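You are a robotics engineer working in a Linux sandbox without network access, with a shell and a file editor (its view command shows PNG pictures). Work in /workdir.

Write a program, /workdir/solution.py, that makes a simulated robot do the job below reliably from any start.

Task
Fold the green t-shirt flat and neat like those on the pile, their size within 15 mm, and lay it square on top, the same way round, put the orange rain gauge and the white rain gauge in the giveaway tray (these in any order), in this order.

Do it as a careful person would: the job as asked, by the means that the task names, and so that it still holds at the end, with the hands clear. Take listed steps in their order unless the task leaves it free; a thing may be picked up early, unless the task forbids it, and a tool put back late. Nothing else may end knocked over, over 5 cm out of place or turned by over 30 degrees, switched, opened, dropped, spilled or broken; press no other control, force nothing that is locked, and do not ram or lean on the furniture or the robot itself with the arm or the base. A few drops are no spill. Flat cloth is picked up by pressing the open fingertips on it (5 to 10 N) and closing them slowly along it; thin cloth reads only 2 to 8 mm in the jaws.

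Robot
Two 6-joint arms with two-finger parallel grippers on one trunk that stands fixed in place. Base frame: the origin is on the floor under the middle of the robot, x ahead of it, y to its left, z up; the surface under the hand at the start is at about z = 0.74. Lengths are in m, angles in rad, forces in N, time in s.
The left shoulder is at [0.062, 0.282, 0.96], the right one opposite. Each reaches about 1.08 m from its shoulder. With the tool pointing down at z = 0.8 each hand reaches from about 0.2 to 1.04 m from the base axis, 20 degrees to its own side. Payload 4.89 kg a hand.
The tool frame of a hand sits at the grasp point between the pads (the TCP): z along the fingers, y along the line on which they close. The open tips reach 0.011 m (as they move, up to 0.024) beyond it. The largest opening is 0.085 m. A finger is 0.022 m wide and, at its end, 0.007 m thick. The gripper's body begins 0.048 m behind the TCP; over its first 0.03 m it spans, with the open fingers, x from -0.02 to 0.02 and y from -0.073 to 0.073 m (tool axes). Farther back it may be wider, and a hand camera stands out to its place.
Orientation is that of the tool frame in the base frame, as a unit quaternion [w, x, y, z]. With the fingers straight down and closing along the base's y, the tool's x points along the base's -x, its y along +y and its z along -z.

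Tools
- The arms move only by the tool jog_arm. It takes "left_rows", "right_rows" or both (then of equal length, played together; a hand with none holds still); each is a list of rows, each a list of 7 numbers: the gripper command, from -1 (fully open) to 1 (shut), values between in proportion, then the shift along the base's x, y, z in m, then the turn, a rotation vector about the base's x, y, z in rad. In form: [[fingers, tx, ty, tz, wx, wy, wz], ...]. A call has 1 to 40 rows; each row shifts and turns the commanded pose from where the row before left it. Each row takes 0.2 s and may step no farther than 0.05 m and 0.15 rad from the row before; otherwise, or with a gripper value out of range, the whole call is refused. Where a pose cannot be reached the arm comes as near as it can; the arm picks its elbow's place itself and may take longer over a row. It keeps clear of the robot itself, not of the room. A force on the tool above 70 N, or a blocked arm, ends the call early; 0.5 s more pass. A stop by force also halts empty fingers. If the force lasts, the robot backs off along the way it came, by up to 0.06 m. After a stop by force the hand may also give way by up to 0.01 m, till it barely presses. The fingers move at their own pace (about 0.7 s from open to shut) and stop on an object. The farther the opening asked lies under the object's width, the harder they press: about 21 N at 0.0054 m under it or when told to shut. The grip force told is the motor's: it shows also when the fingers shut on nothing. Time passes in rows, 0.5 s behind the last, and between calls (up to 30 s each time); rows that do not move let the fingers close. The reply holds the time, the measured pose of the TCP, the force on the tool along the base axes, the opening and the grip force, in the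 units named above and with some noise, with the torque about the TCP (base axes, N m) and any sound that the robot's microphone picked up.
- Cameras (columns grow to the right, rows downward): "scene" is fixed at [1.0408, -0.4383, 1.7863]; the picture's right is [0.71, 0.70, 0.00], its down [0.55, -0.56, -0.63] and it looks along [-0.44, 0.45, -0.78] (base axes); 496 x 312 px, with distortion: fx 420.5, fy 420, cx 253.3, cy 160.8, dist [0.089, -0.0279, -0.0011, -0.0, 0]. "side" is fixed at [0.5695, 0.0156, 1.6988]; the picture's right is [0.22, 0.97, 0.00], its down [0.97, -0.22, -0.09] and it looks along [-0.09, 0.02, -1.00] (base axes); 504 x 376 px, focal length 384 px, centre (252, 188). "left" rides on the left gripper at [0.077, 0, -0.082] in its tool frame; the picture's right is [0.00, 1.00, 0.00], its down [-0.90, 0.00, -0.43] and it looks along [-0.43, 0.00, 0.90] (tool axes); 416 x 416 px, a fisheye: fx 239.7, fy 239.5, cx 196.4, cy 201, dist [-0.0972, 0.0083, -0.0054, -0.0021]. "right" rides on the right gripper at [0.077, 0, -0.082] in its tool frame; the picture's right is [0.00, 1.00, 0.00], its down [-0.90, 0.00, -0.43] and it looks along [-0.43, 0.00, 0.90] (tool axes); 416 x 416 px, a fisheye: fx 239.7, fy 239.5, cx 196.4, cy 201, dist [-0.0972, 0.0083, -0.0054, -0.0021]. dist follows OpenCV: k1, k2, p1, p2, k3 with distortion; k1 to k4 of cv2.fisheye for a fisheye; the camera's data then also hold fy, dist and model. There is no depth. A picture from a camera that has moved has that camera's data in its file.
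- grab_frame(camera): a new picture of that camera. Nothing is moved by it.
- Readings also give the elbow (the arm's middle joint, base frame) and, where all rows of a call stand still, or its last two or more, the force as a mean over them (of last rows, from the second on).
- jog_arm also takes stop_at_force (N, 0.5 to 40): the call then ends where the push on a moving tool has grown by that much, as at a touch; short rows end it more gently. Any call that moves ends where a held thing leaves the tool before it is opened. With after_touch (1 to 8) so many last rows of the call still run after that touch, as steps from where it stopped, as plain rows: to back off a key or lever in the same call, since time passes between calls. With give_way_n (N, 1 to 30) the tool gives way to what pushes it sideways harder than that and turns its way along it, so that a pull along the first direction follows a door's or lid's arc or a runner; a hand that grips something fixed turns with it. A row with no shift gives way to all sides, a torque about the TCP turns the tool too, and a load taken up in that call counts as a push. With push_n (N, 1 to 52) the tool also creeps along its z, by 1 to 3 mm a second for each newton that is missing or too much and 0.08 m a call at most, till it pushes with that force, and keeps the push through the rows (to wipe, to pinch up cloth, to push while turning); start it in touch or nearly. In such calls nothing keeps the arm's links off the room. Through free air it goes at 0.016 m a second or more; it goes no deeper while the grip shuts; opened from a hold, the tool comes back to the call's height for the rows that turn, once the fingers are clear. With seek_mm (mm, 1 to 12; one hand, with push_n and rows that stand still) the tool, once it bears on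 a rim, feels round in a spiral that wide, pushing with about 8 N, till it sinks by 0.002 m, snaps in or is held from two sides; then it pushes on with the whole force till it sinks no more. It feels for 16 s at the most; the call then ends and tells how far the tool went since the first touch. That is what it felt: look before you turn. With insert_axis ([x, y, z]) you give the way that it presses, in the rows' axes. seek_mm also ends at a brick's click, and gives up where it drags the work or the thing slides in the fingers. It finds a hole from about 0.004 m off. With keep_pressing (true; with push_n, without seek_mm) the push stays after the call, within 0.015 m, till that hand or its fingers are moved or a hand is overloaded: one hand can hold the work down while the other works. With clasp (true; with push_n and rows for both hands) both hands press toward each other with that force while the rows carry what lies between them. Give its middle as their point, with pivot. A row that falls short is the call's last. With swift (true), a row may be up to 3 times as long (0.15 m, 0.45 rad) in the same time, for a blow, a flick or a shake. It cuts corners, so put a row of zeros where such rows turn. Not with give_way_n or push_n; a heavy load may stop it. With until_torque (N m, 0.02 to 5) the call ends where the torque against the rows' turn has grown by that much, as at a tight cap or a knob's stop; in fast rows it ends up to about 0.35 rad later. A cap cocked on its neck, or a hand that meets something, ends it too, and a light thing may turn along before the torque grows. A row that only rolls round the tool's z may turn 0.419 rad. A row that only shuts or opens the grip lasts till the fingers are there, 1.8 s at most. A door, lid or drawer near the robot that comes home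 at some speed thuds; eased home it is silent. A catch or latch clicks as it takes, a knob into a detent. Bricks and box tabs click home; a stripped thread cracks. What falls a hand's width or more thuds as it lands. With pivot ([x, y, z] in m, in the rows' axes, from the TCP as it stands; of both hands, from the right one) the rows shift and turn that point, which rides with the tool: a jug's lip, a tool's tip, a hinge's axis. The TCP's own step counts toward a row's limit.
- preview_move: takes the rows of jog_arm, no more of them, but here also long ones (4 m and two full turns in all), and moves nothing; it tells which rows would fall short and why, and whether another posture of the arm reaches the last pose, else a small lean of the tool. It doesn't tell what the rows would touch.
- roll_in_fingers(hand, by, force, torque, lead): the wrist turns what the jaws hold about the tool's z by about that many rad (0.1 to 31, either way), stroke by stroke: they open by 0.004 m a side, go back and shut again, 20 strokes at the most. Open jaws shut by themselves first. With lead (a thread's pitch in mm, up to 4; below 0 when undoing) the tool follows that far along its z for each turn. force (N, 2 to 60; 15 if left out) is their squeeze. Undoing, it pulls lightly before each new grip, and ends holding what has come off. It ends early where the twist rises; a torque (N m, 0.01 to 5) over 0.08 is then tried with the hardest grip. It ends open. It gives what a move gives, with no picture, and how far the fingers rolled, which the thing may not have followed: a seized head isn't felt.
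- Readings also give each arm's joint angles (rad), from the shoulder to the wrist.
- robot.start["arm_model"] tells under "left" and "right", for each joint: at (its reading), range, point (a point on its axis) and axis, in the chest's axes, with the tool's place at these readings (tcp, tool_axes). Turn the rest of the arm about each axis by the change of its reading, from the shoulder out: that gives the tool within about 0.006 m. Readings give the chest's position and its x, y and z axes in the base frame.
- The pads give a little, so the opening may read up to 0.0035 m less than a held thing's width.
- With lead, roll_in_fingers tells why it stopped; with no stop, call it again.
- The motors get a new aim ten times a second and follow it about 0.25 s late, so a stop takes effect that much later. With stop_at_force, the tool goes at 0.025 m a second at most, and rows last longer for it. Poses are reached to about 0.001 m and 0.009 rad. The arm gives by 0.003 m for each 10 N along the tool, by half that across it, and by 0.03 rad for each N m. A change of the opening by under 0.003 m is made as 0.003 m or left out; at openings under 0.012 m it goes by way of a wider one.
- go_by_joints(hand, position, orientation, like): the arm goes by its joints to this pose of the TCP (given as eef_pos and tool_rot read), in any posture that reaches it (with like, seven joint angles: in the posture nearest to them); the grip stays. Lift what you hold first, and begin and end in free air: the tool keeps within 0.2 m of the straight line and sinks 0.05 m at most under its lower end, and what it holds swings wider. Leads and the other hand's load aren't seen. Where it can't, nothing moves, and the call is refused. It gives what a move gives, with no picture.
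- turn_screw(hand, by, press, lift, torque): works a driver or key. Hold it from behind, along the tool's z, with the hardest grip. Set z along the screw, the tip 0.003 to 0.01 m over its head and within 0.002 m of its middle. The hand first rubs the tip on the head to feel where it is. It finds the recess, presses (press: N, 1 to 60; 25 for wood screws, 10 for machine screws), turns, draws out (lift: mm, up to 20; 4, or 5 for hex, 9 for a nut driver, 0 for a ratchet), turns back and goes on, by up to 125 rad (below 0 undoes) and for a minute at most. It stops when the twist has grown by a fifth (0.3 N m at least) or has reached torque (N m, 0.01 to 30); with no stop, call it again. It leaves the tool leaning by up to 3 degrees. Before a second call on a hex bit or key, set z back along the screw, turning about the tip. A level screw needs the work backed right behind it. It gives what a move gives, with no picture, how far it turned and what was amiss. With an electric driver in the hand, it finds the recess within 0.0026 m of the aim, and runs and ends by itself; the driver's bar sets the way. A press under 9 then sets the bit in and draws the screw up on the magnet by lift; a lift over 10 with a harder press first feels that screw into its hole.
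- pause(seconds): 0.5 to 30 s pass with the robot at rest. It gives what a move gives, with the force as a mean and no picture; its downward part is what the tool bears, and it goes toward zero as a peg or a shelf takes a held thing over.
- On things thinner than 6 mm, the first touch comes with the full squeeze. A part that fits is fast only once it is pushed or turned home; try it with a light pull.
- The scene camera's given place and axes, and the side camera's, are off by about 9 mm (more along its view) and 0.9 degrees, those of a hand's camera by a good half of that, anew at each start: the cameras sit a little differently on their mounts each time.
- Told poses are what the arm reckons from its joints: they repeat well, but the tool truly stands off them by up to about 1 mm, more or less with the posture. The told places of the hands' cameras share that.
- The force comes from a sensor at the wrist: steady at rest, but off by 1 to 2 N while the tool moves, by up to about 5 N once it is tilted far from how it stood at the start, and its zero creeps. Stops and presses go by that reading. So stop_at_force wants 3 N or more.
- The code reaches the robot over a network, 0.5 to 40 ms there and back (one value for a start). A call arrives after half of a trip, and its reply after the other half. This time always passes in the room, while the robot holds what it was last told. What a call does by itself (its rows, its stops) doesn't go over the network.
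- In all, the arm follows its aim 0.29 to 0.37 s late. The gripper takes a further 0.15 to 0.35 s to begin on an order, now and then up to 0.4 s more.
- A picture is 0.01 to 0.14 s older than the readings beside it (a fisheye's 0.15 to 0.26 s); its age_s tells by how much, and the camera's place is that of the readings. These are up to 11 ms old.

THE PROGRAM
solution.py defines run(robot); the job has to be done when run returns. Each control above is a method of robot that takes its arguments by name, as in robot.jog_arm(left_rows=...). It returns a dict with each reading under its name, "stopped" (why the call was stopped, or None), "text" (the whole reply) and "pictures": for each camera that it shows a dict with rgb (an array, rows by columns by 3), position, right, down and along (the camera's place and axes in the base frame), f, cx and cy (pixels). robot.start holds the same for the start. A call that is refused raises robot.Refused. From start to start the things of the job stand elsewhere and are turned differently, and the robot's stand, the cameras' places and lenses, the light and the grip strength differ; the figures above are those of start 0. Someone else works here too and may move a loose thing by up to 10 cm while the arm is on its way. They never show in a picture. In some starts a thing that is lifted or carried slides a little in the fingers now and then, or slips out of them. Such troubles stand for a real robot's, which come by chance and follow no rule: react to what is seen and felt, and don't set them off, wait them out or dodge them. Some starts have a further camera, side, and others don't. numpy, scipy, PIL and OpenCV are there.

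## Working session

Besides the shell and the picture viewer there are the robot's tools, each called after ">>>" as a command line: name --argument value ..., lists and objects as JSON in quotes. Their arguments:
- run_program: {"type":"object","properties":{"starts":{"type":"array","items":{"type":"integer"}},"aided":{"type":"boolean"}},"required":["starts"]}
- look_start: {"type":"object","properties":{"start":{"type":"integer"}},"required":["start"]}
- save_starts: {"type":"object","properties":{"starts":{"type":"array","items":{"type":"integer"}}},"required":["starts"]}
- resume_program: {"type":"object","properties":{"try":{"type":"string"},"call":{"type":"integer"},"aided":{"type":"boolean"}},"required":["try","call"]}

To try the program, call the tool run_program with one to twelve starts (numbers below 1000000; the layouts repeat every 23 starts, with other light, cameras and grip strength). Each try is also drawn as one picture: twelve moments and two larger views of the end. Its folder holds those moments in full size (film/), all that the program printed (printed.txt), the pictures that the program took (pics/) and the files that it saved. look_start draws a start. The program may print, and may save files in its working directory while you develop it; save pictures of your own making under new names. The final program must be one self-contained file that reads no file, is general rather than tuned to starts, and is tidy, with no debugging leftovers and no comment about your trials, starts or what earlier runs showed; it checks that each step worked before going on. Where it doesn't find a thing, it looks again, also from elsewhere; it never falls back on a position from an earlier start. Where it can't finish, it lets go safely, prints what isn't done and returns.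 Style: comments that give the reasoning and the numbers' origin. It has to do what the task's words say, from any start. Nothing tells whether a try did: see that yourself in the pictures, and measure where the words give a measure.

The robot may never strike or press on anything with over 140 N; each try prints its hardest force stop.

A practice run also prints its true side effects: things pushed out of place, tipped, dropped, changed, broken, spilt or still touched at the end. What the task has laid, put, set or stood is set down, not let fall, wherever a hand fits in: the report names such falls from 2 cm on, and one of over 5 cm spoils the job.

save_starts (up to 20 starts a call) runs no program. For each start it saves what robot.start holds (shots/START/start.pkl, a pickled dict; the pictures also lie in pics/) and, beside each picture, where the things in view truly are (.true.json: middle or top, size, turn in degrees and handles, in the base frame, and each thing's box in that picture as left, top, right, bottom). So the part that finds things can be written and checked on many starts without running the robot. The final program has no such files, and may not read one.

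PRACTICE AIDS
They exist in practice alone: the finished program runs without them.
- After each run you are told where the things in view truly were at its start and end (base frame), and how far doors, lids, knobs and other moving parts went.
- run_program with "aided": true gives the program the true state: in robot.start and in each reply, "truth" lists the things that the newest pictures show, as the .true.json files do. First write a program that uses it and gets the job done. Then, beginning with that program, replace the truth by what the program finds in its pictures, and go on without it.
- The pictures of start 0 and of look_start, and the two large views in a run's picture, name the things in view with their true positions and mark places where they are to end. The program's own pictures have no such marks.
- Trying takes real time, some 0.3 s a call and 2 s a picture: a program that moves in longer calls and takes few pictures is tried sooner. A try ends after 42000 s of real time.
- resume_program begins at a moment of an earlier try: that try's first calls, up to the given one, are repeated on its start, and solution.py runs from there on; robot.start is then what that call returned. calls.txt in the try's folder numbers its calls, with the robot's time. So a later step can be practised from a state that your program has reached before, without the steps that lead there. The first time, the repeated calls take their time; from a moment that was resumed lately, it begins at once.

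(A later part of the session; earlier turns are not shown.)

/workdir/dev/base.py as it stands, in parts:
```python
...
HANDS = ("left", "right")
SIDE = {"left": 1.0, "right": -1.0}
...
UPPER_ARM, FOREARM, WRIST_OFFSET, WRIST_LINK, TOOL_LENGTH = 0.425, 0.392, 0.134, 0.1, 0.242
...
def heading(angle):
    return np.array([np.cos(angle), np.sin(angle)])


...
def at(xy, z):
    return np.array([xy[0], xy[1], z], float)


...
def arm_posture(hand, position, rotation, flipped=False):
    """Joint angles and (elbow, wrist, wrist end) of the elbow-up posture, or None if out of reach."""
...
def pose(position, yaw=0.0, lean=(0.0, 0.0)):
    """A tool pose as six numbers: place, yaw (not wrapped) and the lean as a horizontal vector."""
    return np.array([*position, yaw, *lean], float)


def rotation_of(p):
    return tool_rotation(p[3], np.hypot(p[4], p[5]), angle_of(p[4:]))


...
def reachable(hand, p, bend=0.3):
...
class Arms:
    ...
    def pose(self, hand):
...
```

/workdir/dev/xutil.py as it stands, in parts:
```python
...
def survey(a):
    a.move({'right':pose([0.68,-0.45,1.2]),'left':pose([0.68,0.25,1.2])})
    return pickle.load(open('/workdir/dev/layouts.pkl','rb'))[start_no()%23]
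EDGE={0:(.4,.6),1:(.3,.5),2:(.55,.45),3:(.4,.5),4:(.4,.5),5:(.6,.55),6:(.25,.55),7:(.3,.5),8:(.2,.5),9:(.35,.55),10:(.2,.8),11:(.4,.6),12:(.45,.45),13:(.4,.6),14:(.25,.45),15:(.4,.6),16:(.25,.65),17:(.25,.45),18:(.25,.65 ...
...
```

>>> run_program --starts '[0,9,3,21,11,13]' --aided true

```text
start 0: the program ran to its end; ended at 19 s after 72 calls; force stops 0; side effects: show pile was pushed out of place; picture: runs/015_start0/film.png
truly, at the start (base frame, m): green t-shirt middle [0.683, -0.087, 0.766], its own corners (two of the hem, then the upper outer ends) [[0.625, -0.099, 0.746], [0.659, -0.058, 0.742], [0.687, -0.122, 0.741], [0.709, 0.057, 0.747]], the middle of its top edge [0.73, -0.057, 0.742], 21% lying open; orange rain gauge middle [0.677, 0.161, 0.788], turned 152.0 degrees; giveaway tray top [0.5, 0.247, 0.744], turned -96.0 degrees; white rain gauge middle [0.75, 0.267, 0.788], turned 128.0 degrees; giveaway tray middle [0.5, 0.247, 0.76], turned -96.0 degrees; folded green t-shirt middle [0.652, -0.527, 0.792], turned -67.0 degrees; folded green t-shirt middle [0.655, -0.521, 0.771], turned -66.0 degrees; folded green t-shirt middle [0.653, -0.528, 0.75], turned -69.0 degrees
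truly, at the end (base frame, m): green t-shirt middle [0.683, -0.087, 0.766], its own corners (two of the hem, then the upper outer ends) [[0.625, -0.099, 0.746], [0.659, -0.058, 0.742], [0.687, -0.122, 0.741], [0.709, 0.057, 0.747]], the middle of its top edge [0.73, -0.057, 0.742], 21% lying open; orange rain gauge middle [0.677, 0.161, 0.788], turned 152.0 degrees; giveaway tray top [0.5, 0.247, 0.744], turned -96.0 degrees; white rain gauge middle [0.75, 0.267, 0.788], turned 128.0 degrees; folded green t-shirt middle [0.609, -0.445, 0.792], turned -63.0 degrees; folded green t-shirt middle [0.611, -0.439, 0.771], turned -61.0 degrees; folded green t-shirt middle [0.61, -0.445, 0.75], turned -64.0 degrees; giveaway tray middle [0.5, 0.247, 0.76], turned -96.0 degrees

start 9: the program ran to its end; ended at 15 s after 72 calls; force stops 0; side effects: show pile was pushed out of place; picture: runs/015_start9/film.png
truly, at the start (base frame, m): green t-shirt middle [0.645, -0.23, 0.766], its own corners (two of the hem, then the upper outer ends) [[0.587, -0.245, 0.746], [0.619, -0.202, 0.742], [0.65, -0.264, 0.741], [0.663, -0.085, 0.747]], the middle of its top edge [0.689, -0.197, 0.742], 20% lying open; orange rain gauge middle [0.72, 0.089, 0.788], turned 66.0 degrees; giveaway tray top [0.486, 0.093, 0.744], turned -119.0 degrees; white rain gauge middle [0.527, 0.25, 0.788], turned 171.0 degrees; giveaway tray middle [0.486, 0.093, 0.76], turned -119.0 degrees
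truly, at the end (base frame, m): green t-shirt middle [0.645, -0.23, 0.766], its own corners (two of the hem, then the upper outer ends) [[0.587, -0.245, 0.746], [0.619, -0.202, 0.742], [0.65, -0.264, 0.741], [0.663, -0.085, 0.747]], the middle of its top edge [0.689, -0.197, 0.742], 20% lying open; orange rain gauge middle [0.72, 0.089, 0.788], turned 66.0 degrees; giveaway tray top [0.486, 0.093, 0.744], turned -119.0 degrees; white rain gauge middle [0.527, 0.25, 0.788], turned 171.0 degrees; folded green t-shirt middle [0.541, -0.557, 0.792], turned -70.0 degrees; folded green t-shirt middle [0.543, -0.559, 0.75], turned -70.0 degrees; folded green t-shirt middle [0.545, -0.554, 0.771], turned -68.0 degrees

start 3: the program ran to its end; ended at 17 s after 71 calls; force stops 0; side effects: show pile was pushed out of place; picture: runs/015_start3/film.png
truly, at the start (base frame, m): green t-shirt middle [0.64, -0.207, 0.766], its own corners (two of the hem, then the upper outer ends) [[0.592, -0.243, 0.746], [0.606, -0.191, 0.742], [0.658, -0.236, 0.741], [0.601, -0.066, 0.747]], the middle of its top edge [0.669, -0.159, 0.742], 20% lying open; orange rain gauge middle [0.77, 0.05, 0.788], turned -114.0 degrees; giveaway tray top [0.524, 0.135, 0.744], turned -73.0 degrees; white rain gauge middle [0.667, 0.138, 0.788], turned 42.0 degrees; giveaway tray middle [0.524, 0.135, 0.76], turned -73.0 degrees
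truly, at the end (base frame, m): green t-shirt middle [0.64, -0.207, 0.766], its own corners (two of the hem, then the upper outer ends) [[0.592, -0.243, 0.746], [0.606, -0.191, 0.742], [0.658, -0.236, 0.741], [0.601, -0.066, 0.747]], the middle of its top edge [0.669, -0.159, 0.742], 20% lying open; orange rain gauge middle [0.77, 0.05, 0.788], turned -114.0 degrees; giveaway tray top [0.524, 0.135, 0.744], turned -73.0 degrees; white rain gauge middle [0.667, 0.138, 0.788], turned 42.0 degrees; folded green t-shirt middle [0.612, -0.631, 0.792], turned -62.0 degrees; folded green t-shirt middle [0.615, -0.626, 0.771], turned -61.0 degrees; folded green t-shirt middle [0.613, -0.634, 0.75], turned -64.0 degrees

start 21: the program ran to its end; ended at 16 s after 71 calls; force stops 0; side effects: show pile was pushed out of place; picture: runs/015_start21/film.png
truly, at the start (base frame, m): green t-shirt middle [0.636, -0.271, 0.766], its own corners (two of the hem, then the upper outer ends) [[0.582, -0.296, 0.746], [0.606, -0.248, 0.742], [0.647, -0.304, 0.741], [0.63, -0.125, 0.747]], the middle of its top edge [0.675, -0.231, 0.742], 20% lying open; orange rain gauge middle [0.689, 0.325, 0.788], turned 70.0 degrees; giveaway tray top [0.559, 0.087, 0.744], turned -61.0 degrees; white rain gauge middle [0.695, 0.245, 0.788], turned 110.0 degrees; giveaway tray middle [0.559, 0.087, 0.76], turned -61.0 degrees
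truly, at the end (base frame, m): green t-shirt middle [0.636, -0.271, 0.766], its own corners (two of the hem, then the upper outer ends) [[0.582, -0.296, 0.746], [0.606, -0.248, 0.742], [0.647, -0.304, 0.741], [0.63, -0.125, 0.747]], the middle of its top edge [0.675, -0.231, 0.742], 20% lying open; orange rain gauge middle [0.689, 0.325, 0.788], turned 70.0 degrees; giveaway tray top [0.559, 0.087, 0.744], turned -61.0 degrees; white rain gauge middle [0.695, 0.245, 0.788], turned 110.0 degrees; folded green t-shirt middle [0.528, -0.581, 0.792], turned -82.0 degrees; folded green t-shirt middle [0.534, -0.569, 0.771], turned -81.0 degrees; folded green t-shirt middle [0.53, -0.577, 0.75], turned -83.0 degrees

start 11: the program ran to its end; ended at 14 s after 71 calls; force stops 0; side effects: show pile was pushed out of place; picture: runs/015_start11/film.png
truly, at the start (base frame, m): green t-shirt middle [0.657, -0.221, 0.766], its own corners (two of the hem, then the upper outer ends) [[0.603, -0.247, 0.746], [0.627, -0.199, 0.742], [0.669, -0.254, 0.741], [0.648, -0.075, 0.747]], the middle of its top edge [0.695, -0.18, 0.742], 20% lying open; orange rain gauge middle [0.778, 0.158, 0.788], turned 62.0 degrees; giveaway tray top [0.515, 0.236, 0.744], turned -109.0 degrees; white rain gauge middle [0.672, 0.306, 0.788], turned -33.0 degrees; giveaway tray middle [0.515, 0.236, 0.76], turned -109.0 degrees; folded green t-shirt middle [0.681, -0.502, 0.792], turned -69.0 degrees; folded green t-shirt middle [0.685, -0.496, 0.771], turned -67.0 degrees; folded green t-shirt middle [0.682, -0.502, 0.75], turned -70.0 degrees
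truly, at the end (base frame, m): green t-shirt middle [0.654, -0.216, 0.766], its own corners (two of the hem, then the upper outer ends) [[0.602, -0.244, 0.746], [0.627, -0.198, 0.742], [0.668, -0.25, 0.741], [0.648, -0.074, 0.746]], the middle of its top edge [0.695, -0.18, 0.742], 19% lying open; orange rain gauge middle [0.778, 0.158, 0.788], turned 62.0 degrees; giveaway tray top [0.515, 0.236, 0.744], turned -109.0 degrees; white rain gauge middle [0.672, 0.306, 0.788], turned -33.0 degrees; folded green t-shirt middle [0.649, -0.417, 0.792], turned -68.0 degrees; folded green t-shirt middle [0.652, -0.411, 0.771], turned -67.0 degrees; folded green t-shirt middle [0.65, -0.418, 0.75], turned -70.0 degrees; giveaway tray middle [0.515, 0.236, 0.76], turned -109.0 degrees

start 13: the program ran to its end; ended at 14 s after 71 calls; force stops 0; side effects: show pile was pushed out of place; picture: runs/015_start13/film.png
truly, at the start (base frame, m): green t-shirt middle [0.7, -0.139, 0.766], its own corners (two of the hem, then the upper outer ends) [[0.658, -0.181, 0.746], [0.665, -0.128, 0.742], [0.722, -0.166, 0.741], [0.644, -0.004, 0.747]], the middle of its top edge [0.723, -0.088, 0.742], 20% lying open; orange rain gauge middle [0.876, 0.153, 0.788], turned 41.0 degrees; giveaway tray top [0.508, 0.248, 0.744], turned -82.0 degrees; white rain gauge middle [0.783, 0.224, 0.788], turned -50.0 degrees; giveaway tray middle [0.508, 0.248, 0.76], turned -82.0 degrees
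truly, at the end (base frame, m): green t-shirt middle [0.7, -0.139, 0.766], its own corners (two of the hem, then the upper outer ends) [[0.658, -0.181, 0.746], [0.665, -0.128, 0.742], [0.722, -0.166, 0.741], [0.644, -0.004, 0.747]], the middle of its top edge [0.723, -0.088, 0.742], 20% lying open; orange rain gauge middle [0.876, 0.153, 0.788], turned 41.0 degrees; giveaway tray top [0.508, 0.248, 0.744], turned -82.0 degrees; white rain gauge middle [0.783, 0.224, 0.788], turned -50.0 degrees; folded green t-shirt middle [0.675, -0.404, 0.792], turned -105.0 degrees; folded green t-shirt middle [0.68, -0.407, 0.771], turned -104.0 degrees; folded green t-shirt middle [0.673, -0.41, 0.75], turned -107.0 degrees; giveaway tray middle [0.508, 0.248, 0.76], turned -82.0 degrees
```

```bash
cd /workdir
grep -vE "^SHIRT" runs/015_start{0,3,21}/log.txt | cut -c1-230 | tail -32; python - <<'E'
import pickle
o=pickle.load(open('/workdir/runs/015_start0/prev.pkl','rb'))
for p,g,r in o[:6]: print(g,{k:(v if k!='text' else v[:500]) for k,v in r.items() if k in('text','stopped') or 'short' in k or 'reach' in k}); 
print(o[0][2].keys())
E
```

```text
runs/015_start0/log.txt:  jog t=2.3 (2.3, real 2) l [ 0.68   0.25   1.2    0.    -0.002  0.   ] F[-0.1 -0.1 -0.5] w0.0853 r [ 0.68  -0.45   1.2    0.     0.     0.002] F[-0.3  0.3 -0.8] w0.0853 
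runs/015_start0/log.txt:  jog t=3.6 (1.3, real 1) l [ 0.6    0.3    1.     0.     0.    -0.002] F[0.  0.1 0.3] w0.0853 r [ 0.6   -0.3    1.001  0.     0.    -0.004] F[-0.1 -0.4  0.3] w0.0853 
runs/015_start0/log.txt:  jog t=6.3 (2.7, real 1) l [ 0.5    0.5    1.1    0.     0.002 -0.004] F[ 0.  -0.7 -0.6] w0.0853 r [ 0.652 -0.527  1.1    0.002 -0.     0.002] F[-0.8  0.4  0.3] w0.0853 
runs/015_start0/log.txt:start [(0.75, 0.653, -0.528, -69.0), (0.771, 0.655, -0.521, -66.0), (0.792, 0.652, -0.527, -67.0)]
runs/015_start0/log.txt:  jog t=10.8 (4.5, real 3) r [ 0.702 -0.646  0.76   1.971 -0.097  0.231] F[ 0.1 -0.5  0.3] w0.0853 
runs/015_start0/log.txt:  jog t=11.8 (1.0, real 2) r [ 0.692 -0.62   0.761  1.968 -0.096  0.232] F[ 0.6 -2.7  3.1] w0.0853 
runs/015_start0/log.txt:  jog t=12.9 (1.1, real 4) r [ 0.679 -0.592  0.761  1.974 -0.1    0.227] F[ 1.2 -3.6  4.9] w0.0855 
runs/015_start0/log.txt:  jog t=14.4 (1.5, real 5) r [ 0.66  -0.546  0.762  1.974 -0.1    0.227] F[ 1.2 -5.1  6.7] w0.0855 
runs/015_start0/log.txt:  jog t=18.9 (4.5, real 4) r [ 0.612 -0.434  1.096  0.     0.002 -0.008] F[-0.2  0.1 -0.1] w0.0853 
runs/015_start0/log.txt:pushed [(0.75, 0.61, -0.445, -64.0), (0.771, 0.611, -0.439, -61.0), (0.792, 0.609, -0.445, -63.0)]
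runs/015_start3/log.txt:  jog t=2.1 (2.1, real 2) l [0.68 0.25 1.2  0.   0.   0.  ] F[-0.2 -0.5 -0.4] w0.0853 r [ 0.68  -0.451  1.2    0.    -0.002  0.002] F[-0.2 -0.5 -0.4] w0.0853 
runs/015_start3/log.txt:  jog t=4.3 (2.2, real 2) l [0.6 0.3 1.  0.  0.  0. ] F[-0.1  0.1 -0.1] w0.0853 r [ 0.6 -0.3  1.  -0.   0.   0. ] F[ 0.7 -0.7  0.4] w0.0853 
runs/015_start3/log.txt:  jog t=8.4 (4.1, real 2) l [0.501 0.5   1.1   0.    0.    0.   ] F[-0.1 -0.7  0.2] w0.0853 r [ 0.644 -0.696  1.1    0.     0.     0.   ] F[0.8 0.8 0.3] w0.0853 
runs/015_start3/log.txt:start [(0.75, 0.644, -0.698, -65.0), (0.771, 0.646, -0.69, -63.0), (0.792, 0.644, -0.696, -64.0)]
runs/015_start3/log.txt:  jog t=10.6 (2.2, real 1) r [ 0.644 -0.696  0.822 -0.     0.     0.   ] F[0.4 0.3 0.4] w0.0853 
runs/015_start3/log.txt:  jog t=12.3 (1.7, real 2) r [ 0.644 -0.696  0.813  0.     0.     0.   ] F[ 0.1 -0.6 -0.1] w0.0853 
runs/015_start3/log.txt:  jog t=14.7 (2.4, real 9) r [ 0.601 -0.607  0.809  0.     0.    -0.004] F[ 2.  -3.5  4.4] w0.0857 
runs/015_start3/log.txt:  jog t=16.8 (2.1, real 4) r [ 0.599 -0.605  1.098  0.     0.006  0.002] F[ 0.9  0.3 -0.9] w0.0853 
runs/015_start3/log.txt:dragged [(0.75, 0.613, -0.634, -64.0), (0.771, 0.615, -0.626, -61.0), (0.792, 0.612, -0.631, -62.0)]
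runs/015_start21/log.txt:  jog t=2.1 (2.1, real 1) l [0.679 0.251 1.2   0.    0.    0.   ] F[ 0.1 -0.4 -0.1] w0.0852 r [ 0.68  -0.45   1.2    0.     0.002  0.006] F[-0.7  0.  -0.3] w0.0852 
runs/015_start21/log.txt:  jog t=3.5 (1.4, real 1) l [ 0.601  0.3    1.     0.     0.002 -0.002] F[ 0.4 -0.5 -0.1] w0.0852 r [ 0.6   -0.3    1.    -0.    -0.004 -0.006] F[-0.4  0.2 -0.2] w0.0852 
runs/015_start21/log.txt:  jog t=8.2 (4.7, real 2) l [ 0.5    0.5    1.099 -0.     0.002 -0.004] F[-0.1 -0.1 -0.2] w0.0852 r [ 0.54  -0.673  1.1    0.     0.004  0.004] F[-0.4 -0.1  0. ] w0.0852 
runs/015_start21/log.txt:start [(0.75, 0.543, -0.668, -83.0), (0.771, 0.547, -0.661, -80.0), (0.792, 0.54, -0.673, -82.0)]
runs/015_start21/log.txt:  jog t=10.3 (2.1, real 1) r [ 0.539 -0.673  0.822  0.     0.    -0.006] F[-0.3 -0.1 -0.2] w0.0852 
runs/015_start21/log.txt:  jog t=11.9 (1.6, real 4) r [ 0.54  -0.673  0.808  0.002  0.004  0.002] F[-2.4  0.7  9.1] w0.0856 
runs/015_start21/log.txt:  jog t=14.4 (2.5, real 8) r [ 0.528 -0.578  0.806  0.002  0.002 -0.016] F[ 0.7 -9.  15. ] w0.0864 
runs/015_start21/log.txt:  jog t=16.4 (2.0, real 4) r [ 0.524 -0.569  1.094 -0.006 -0.004  0.014] F[-0.1 -0.5 -0.9] w0.0852 
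runs/015_start21/log.txt:dragged [(0.75, 0.53, -0.577, -83.0), (0.771, 0.534, -0.569, -81.0), (0.792, 0.528, -0.581, -82.0)]
0.045 {'stopped': None, 'text': 'left hand would fall short: row 1, 2, 3, 4, 5, 6, 7, 8, 9, 10, 11, 12, 13, 14, 15, 16, 17, 18, 19, 20, 21, 22, 23, 24, 25 (row 1: joint 3 at its end (1 is at the shoulder); short by 0.114 m and 0.419 rad; another posture of the arm reaches the last pose)', 'left hand would fall short': 'row 1, 2, 3, 4, 5, 6, 7, 8, 9, 10, 11, 12, 13, 14, 15, 16, 17, 18, 19, 20, 21, 22, 23, 24, 25 (row 1: joint 3 at its end (1 is at the shoulder); short by 0.114 m and 0.419 rad; another posture of the arm reaches the last pose)'}
0.085 {'stopped': None, 'text': 'right hand would fall short: row 1, 2, 3, 4, 5, 6, 7, 8, 9, 10, 11, 12 (row 1: joint 3 at its end (1 is at the shoulder); short by 0.062 m and 0.244 rad; another posture of the arm reaches the last pose)', 'right hand would fall short': 'row 1, 2, 3, 4, 5, 6, 7, 8, 9, 10, 11, 12 (row 1: joint 3 at its end (1 is at the shoulder); short by 0.062 m and 0.244 rad; another posture of the arm reaches the last pose)'}
0.045 {'stopped': None, 'text': 'every row is in reach', 'every row is in reach': ''}
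0.045 {'stopped': None, 'text': 'every row is in reach', 'every row is in reach': ''}
0.085 {'stopped': None, 'text': 'right hand would fall short: row 1, 2, 3, 4, 5, 6, 7, 8, 9, 10, 11, 12, 13, 14, 15, 16, 17, 18, 19, 20, 21, 22, 23, 24, 25, 26, 27, 28, 29, 30, 31, 32, 33, 34, 35, 36, 37, 38 (row 1: joint 3 at its end (1 is at the shoulder); short by 0.054 m and 0.087 rad; no clear posture reaches the last pose from here; it does with the tool turned by [0.349, -0.401, 0.0] rad about the base axes)', 'right hand would fall short': 'row 1, 2, 3, 4, 5, 6, 7, 8, 9, 10, 11, 12, 13, 14, 15, 16, 17, 18, 19, 20, 21, 22, 23, 24, 25, 26, 27, 28, 29, 30, 31, 32, 33, 34, 35, 36, 37, 38 (row 1: joint 3 at its end (1 is at the shoulder); short by 0.054 m and 0.087 rad; no clear posture reaches the last pose from here; it does with the tool turned by [0.349, -0.401, 0.0] rad about the base axes)'}
0.085 {'stopped': None, 'text': 'left hand would fall short: row 37 (row 37: the arm would meet the other arm; short by 0.003 m and 0.0 rad; another posture of the arm reaches the last pose)', 'left hand would fall short': 'row 37 (row 37: the arm would meet the other arm; short by 0.003 m and 0.0 rad; another posture of the arm reaches the last pose)'}
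dict_keys(['stopped', 'text', 'left hand would fall short', 'truth'])
```

View /workdir/runs/015_start0/film.png

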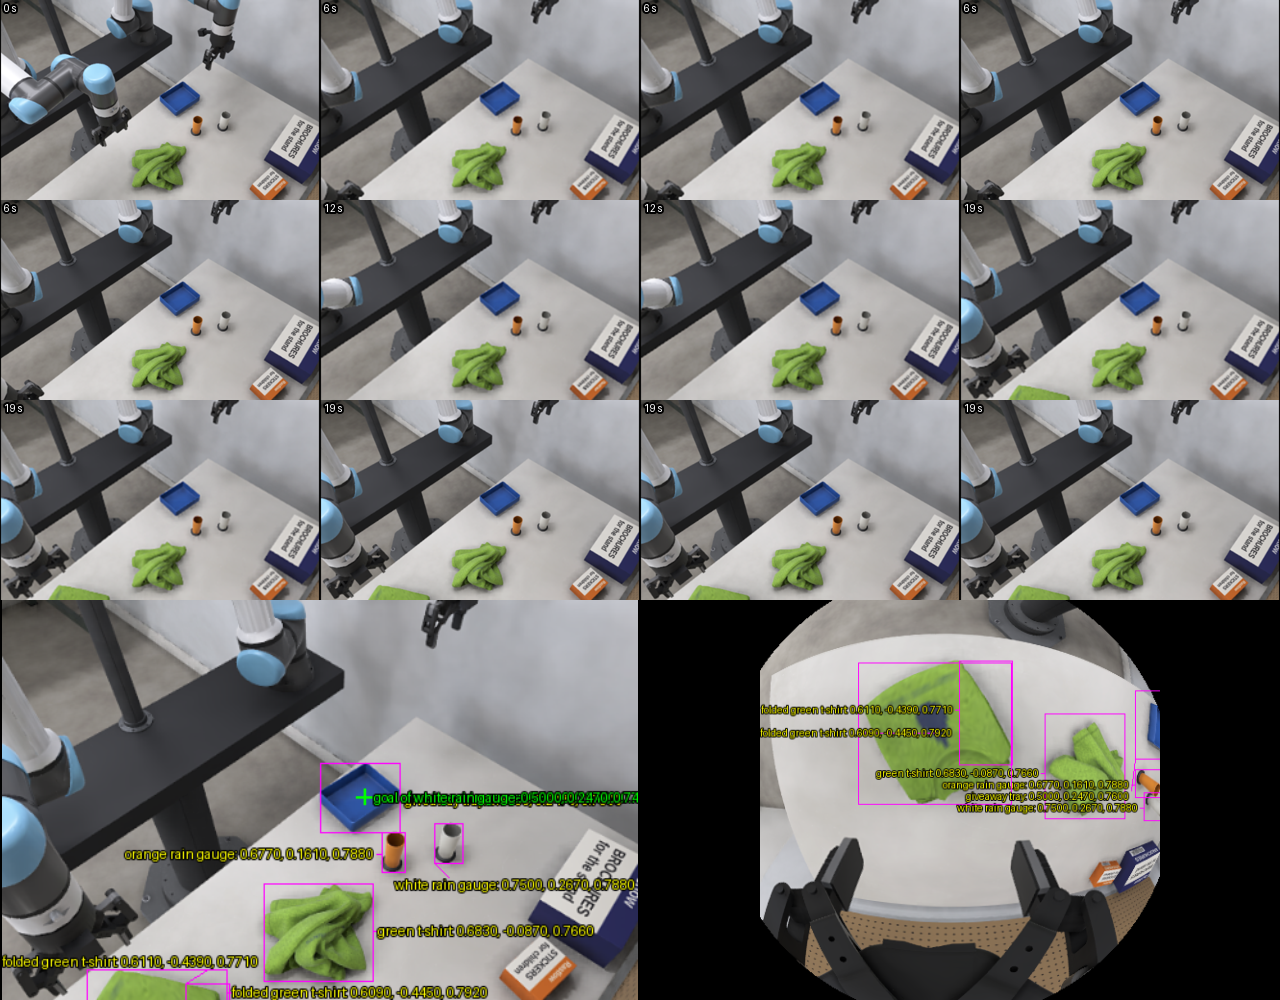

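```bash
cd /workdir && grep -A5 "^start" runs/015_start9/log.txt | cut -c1-150; cat > tmp/clr.py <<'E'
import sys,glob,re; sys.path.insert(0,'/workdir/dev')
from xutil import *
D=[]
for f in glob.glob('/workdir/runs/015_start*/prev.pkl'):
    for poses,g,r in pickle.load(open(f,'rb')):
        t=r['text']
        if 'joint' in t or 'REF' in t or not all(reachable(h,p[h],0.1) for p in poses for h in HANDS): continue
        m=[int(x) for x in re.findall(r'row (\d+): the arm would meet the other arm',t)]
        D.append((poses,g,min(m)-1 if m else None,t))
print(len(D),sum(d[2] is not None for d in D), set(re.sub(r'[\d.,]+','',d[3])[:110] for d in D if d[2] is None))
def balls(h,p,g):
    R=rotation_of(p); q,(elbow,wrist,end)=arm_posture(h,p[:3],R)
    pan=-SIDE[h]*q[0]; across=at(heading(pan+np.pi/2),0); knee=wrist-SIDE[h]*WRIST_OFFSET*across
    L=lambda a,b,n:np.linspace(a,b,n)
    T=lambda x,y,z:p[:3]+R.apply([x,y,z])
    return [(L(T(0,0,0),T(0,0,-0.04),3),0.02+g*0.3),(L(T(0,-0.035,-0.07),T(0,0.035,-0.07),3),0.03),(L(T(0,0,-0.11),end,7),0.042),(T(0.077,0,-0.1)[None],0.025),(L(end,knee,5),0.05),(L(knee,wrist,5),0.05),(L(wrist,elbow,12),0.05)]
def gap(P,g):
    A,B=balls('left',P['left'],g),balls('right',P['right'],g)
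    G=np.array([[np.linalg.norm(a[:,None]-b[None],axis=-1).min()-ra-rb for b,rb in B] for a,ra in A]); return G.min(),np.unravel_index(G.argmin(),G.shape)
R=[(gap(p[k],g),0.44-0.01*k) for p,g,k,t in D if k is not None and k>0]
from collections import defaultdict
by=defaultdict(list)
for (v,ij),d in R: by[tuple(int(i) for i in ij)].append(v)
for k in sorted(by): print(k,len(by[k]),np.percentile(by[k],[0,50,100]))
print('sep at block',np.percentile([d for _,d in R],[0,25,50,75,100]))
print('free: min gap',np.percentile([gap(p[-1],g)[0] for p,g,k,t in D if k is None],[0,25,50,75,100]))
E
python tmp/clr.py
```

```text
start [(0.75, 0.575, -0.645, -75.0), (0.771, 0.578, -0.639, -73.0), (0.792, 0.573, -0.649, -74.0)]
  jog t=10.5 (4.2, real 3) r [ 0.609 -0.774  0.759  1.857  0.005 -0.004] F[-0.4  0.2 -0.8] w0.0852 
  jog t=11.6 (1.1, real 2) r [ 0.601 -0.745  0.761  1.847  0.002  0.006] F[ 0.1 -1.8  0.7] w0.0852 
  jog t=12.6 (1.0, real 4) r [ 0.592 -0.716  0.762  1.855 -0.002 -0.009] F[ 1.1 -4.7  4.2] w0.0852 
  jog t=14.1 (1.5, real 5) r [ 0.578 -0.669  0.76   1.855 -0.007 -0.002] F[ 0.6 -5.6  6.9] w0.0868 
  jog t=15.0 (0.9, real 1) r [ 0.59  -0.706  0.805  1.842  0.009  0.006] F[ 0.9 -0.8 -1.1] w0.0852 stopped in row 3 (right hand): the held thing left 
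269 29 {'every row is in reach'}
(1, 1) 6 [-0.041 -0.029 -0.008]
(1, 3) 1 [-0.024 -0.024 -0.024]
(2, 3) 2 [-0.047 -0.037 -0.027]
(3, 2) 1 [-0.057 -0.057 -0.057]
(4, 4) 13 [-0.022 -0.02  -0.004]
sep at block [0.07  0.08  0.08  0.105 0.18 ]
free: min gap [-0.072 -0.03  -0.021 -0.01   0.03 ]
```

```bash
cd /workdir && cat >> tmp/clr.py <<'E'
print('blocked 9',gap({'left':pose([0.76,0.14,0.775],0),'right':pose([0.563,0.142,0.876],2.026)},0.045), gap({'left':pose([0.798,0.127,0.855],0),'right':pose([0.602,0.127,0.946],2.026)},0.0))
print('ok 44',gap({'left':pose([0.76,0.14,0.775],0),'right':pose([0.554,0.158,0.766],2.094)},0.045))
print('ok 26',gap({'left':pose([0.81,0.14,0.775],0),'right':pose([0.546,0.124,0.766],2.235)},0.045))
print('blocked 44',gap({'left':pose([0.494,0.177,0.935],0.338),'right':pose([0.508,0.09,0.984],0.756)},0.045))
for l in (0,0.17,0.33): print('half',l,gap({'left':pose([0.69,0,0.766],0),'right':pose([0.51,0,0.766],0,(l,0))},0.045),gap({'left':pose([0.69,0.25,0.766],0),'right':pose([0.525,0.25,0.766],0,(l,0))},0.045),gap({'left':pose([0.69,-0.2,0.766],np.pi/2),'right':pose([0.69,-0.36,0.766],np.pi/2,(0,l))},0.045))
E
python tmp/clr.py | tail -7; grep -B3 -A3 "near the other" runs/01[0-4]_start*/log.txt | cut -c1-260 | head -30; grep -A4 "RECT" runs/014_start32/log.txt | cut -c1-200 | head -6
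```

```text
blocked 9 (np.float64(0.009061893293552996), (np.int64(4), np.int64(2))) (np.float64(0.00836370448252053), (np.int64(4), np.int64(2)))
ok 44 (np.float64(0.00842320479433023), (np.int64(4), np.int64(4)))
ok 26 (np.float64(0.06963548170572978), (np.int64(4), np.int64(4)))
blocked 44 (np.float64(-0.00945737977433865), (np.int64(1), np.int64(0)))
half 0 (np.float64(-0.0031241095065629443), (np.int64(4), np.int64(4))) (np.float64(-0.03459277910373344), (np.int64(4), np.int64(4))) (np.float64(0.016600239234107417), (np.int64(3), np.int64(2)))
half 0.17 (np.float64(0.03528876166891812), (np.int64(4), np.int64(4))) (np.float64(0.006311738381281545), (np.int64(4), np.int64(4))) (np.float64(0.03495785806867955), (np.int64(3), np.int64(2)))
half 0.33 (np.float64(0.0717043022613329), (np.int64(3), np.int64(2))) (np.float64(0.04428336438131608), (np.int64(4), np.int64(4))) (np.float64(0.05171433839627702), (np.int64(3), np.int64(2)))
runs/014_start9/log.txt-SHIRT diag open 0.52 own [[0.543, 0.025, 0.742], [0.726, 0.126, 0.745], [0.548, 0.162, 0.747], [0.775, -0.291, 0.746]] neck [0.564, -0.117, 0.742] top 0.788 {}
runs/014_start9/log.txt-sleeve -1 0.0044592107601477225
runs/014_start9/log.txt-  jog t=89.9 (2.1, real 47) r [ 0.563  0.142  0.876  2.026 -0.006  0.001] F[-0.2 -1.1 -0.9] w0.0452 
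runs/014_start9/log.txt:  jog t=91.2 (1.3, real 33) l [ 0.798  0.127  0.855 -0.004 -0.006 -0.004] F[-1.2  0.3  0.7] w0.0044 r [ 0.602  0.127  0.946  2.023 -0.004  0.005] F[-0.1 -0.2  0.1] w0.0000 stopped in row 4 (left hand): the arm was blocked (arm near the 
runs/014_start9/log.txt-  jog t=93.1 (1.9, real 50) l [ 0.809  0.135  0.884 -0.004  0.046 -0.008] F[-0.2 -1.3 -0.6] w0.0044 r [ 0.6    0.128  0.945  2.024 -0.004  0.005] F[ 1.1  0.1 -0.2] w0.0000 
runs/014_start9/log.txt-span 0.20828808945977792
runs/014_start9/log.txt-SHIRT hang open 0.47 own [[0.628, 0.095, 0.742], [0.812, 0.134, 0.793], [0.672, 0.224, 0.747], [0.776, -0.266, 0.747]] neck [0.615, -0.048, 0.742] top 0.885 {}
RECT (0.4935287690498928+0.22147675539382328j) fill 0.9438233199745291
  jog t=141.1 (5.6, real 40) l [ 0.698 -0.01   0.768  0.008 -0.002 -0.   ] F[-0.1 -1.5  5.7] w0.0056 r [ 0.515 -0.011  0.768  0.006  0.34  -0.001] F[-0.2 -0.2  9. ] w0.0043 
  jog t=146.2 (5.1, real 52) l [ 0.698  0.141  0.778  0.008 -0.004  0.002] F[ 0.1 -0.7  1.7] w0.0056 r [ 0.51   0.139  0.777  0.006  0.336 -0.001] F[-0.2 -0.9  0.9] w0.0043 
  jog t=148.3 (2.1, real 17) l [ 0.698  0.14   0.867  0.008 -0.002 -0.   ] F[-0.3 -0.1  0.1] w0.0404 r [ 0.51   0.139  0.866  0.006  0.336 -0.001] F[-0.5 -0.6 -0.1] w0.0404 
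  jog t=150.2 (1.9, real 1) l [ 0.55   0.4    1.02   0.    -0.002  0.002] F[ 0.2 -0.5 -0.3] w0.0404 r [ 0.609  0.02   1.05  -0.002 -0.002  0.008] F[-0.4  0.  -0.4] w0.0852 
--
```

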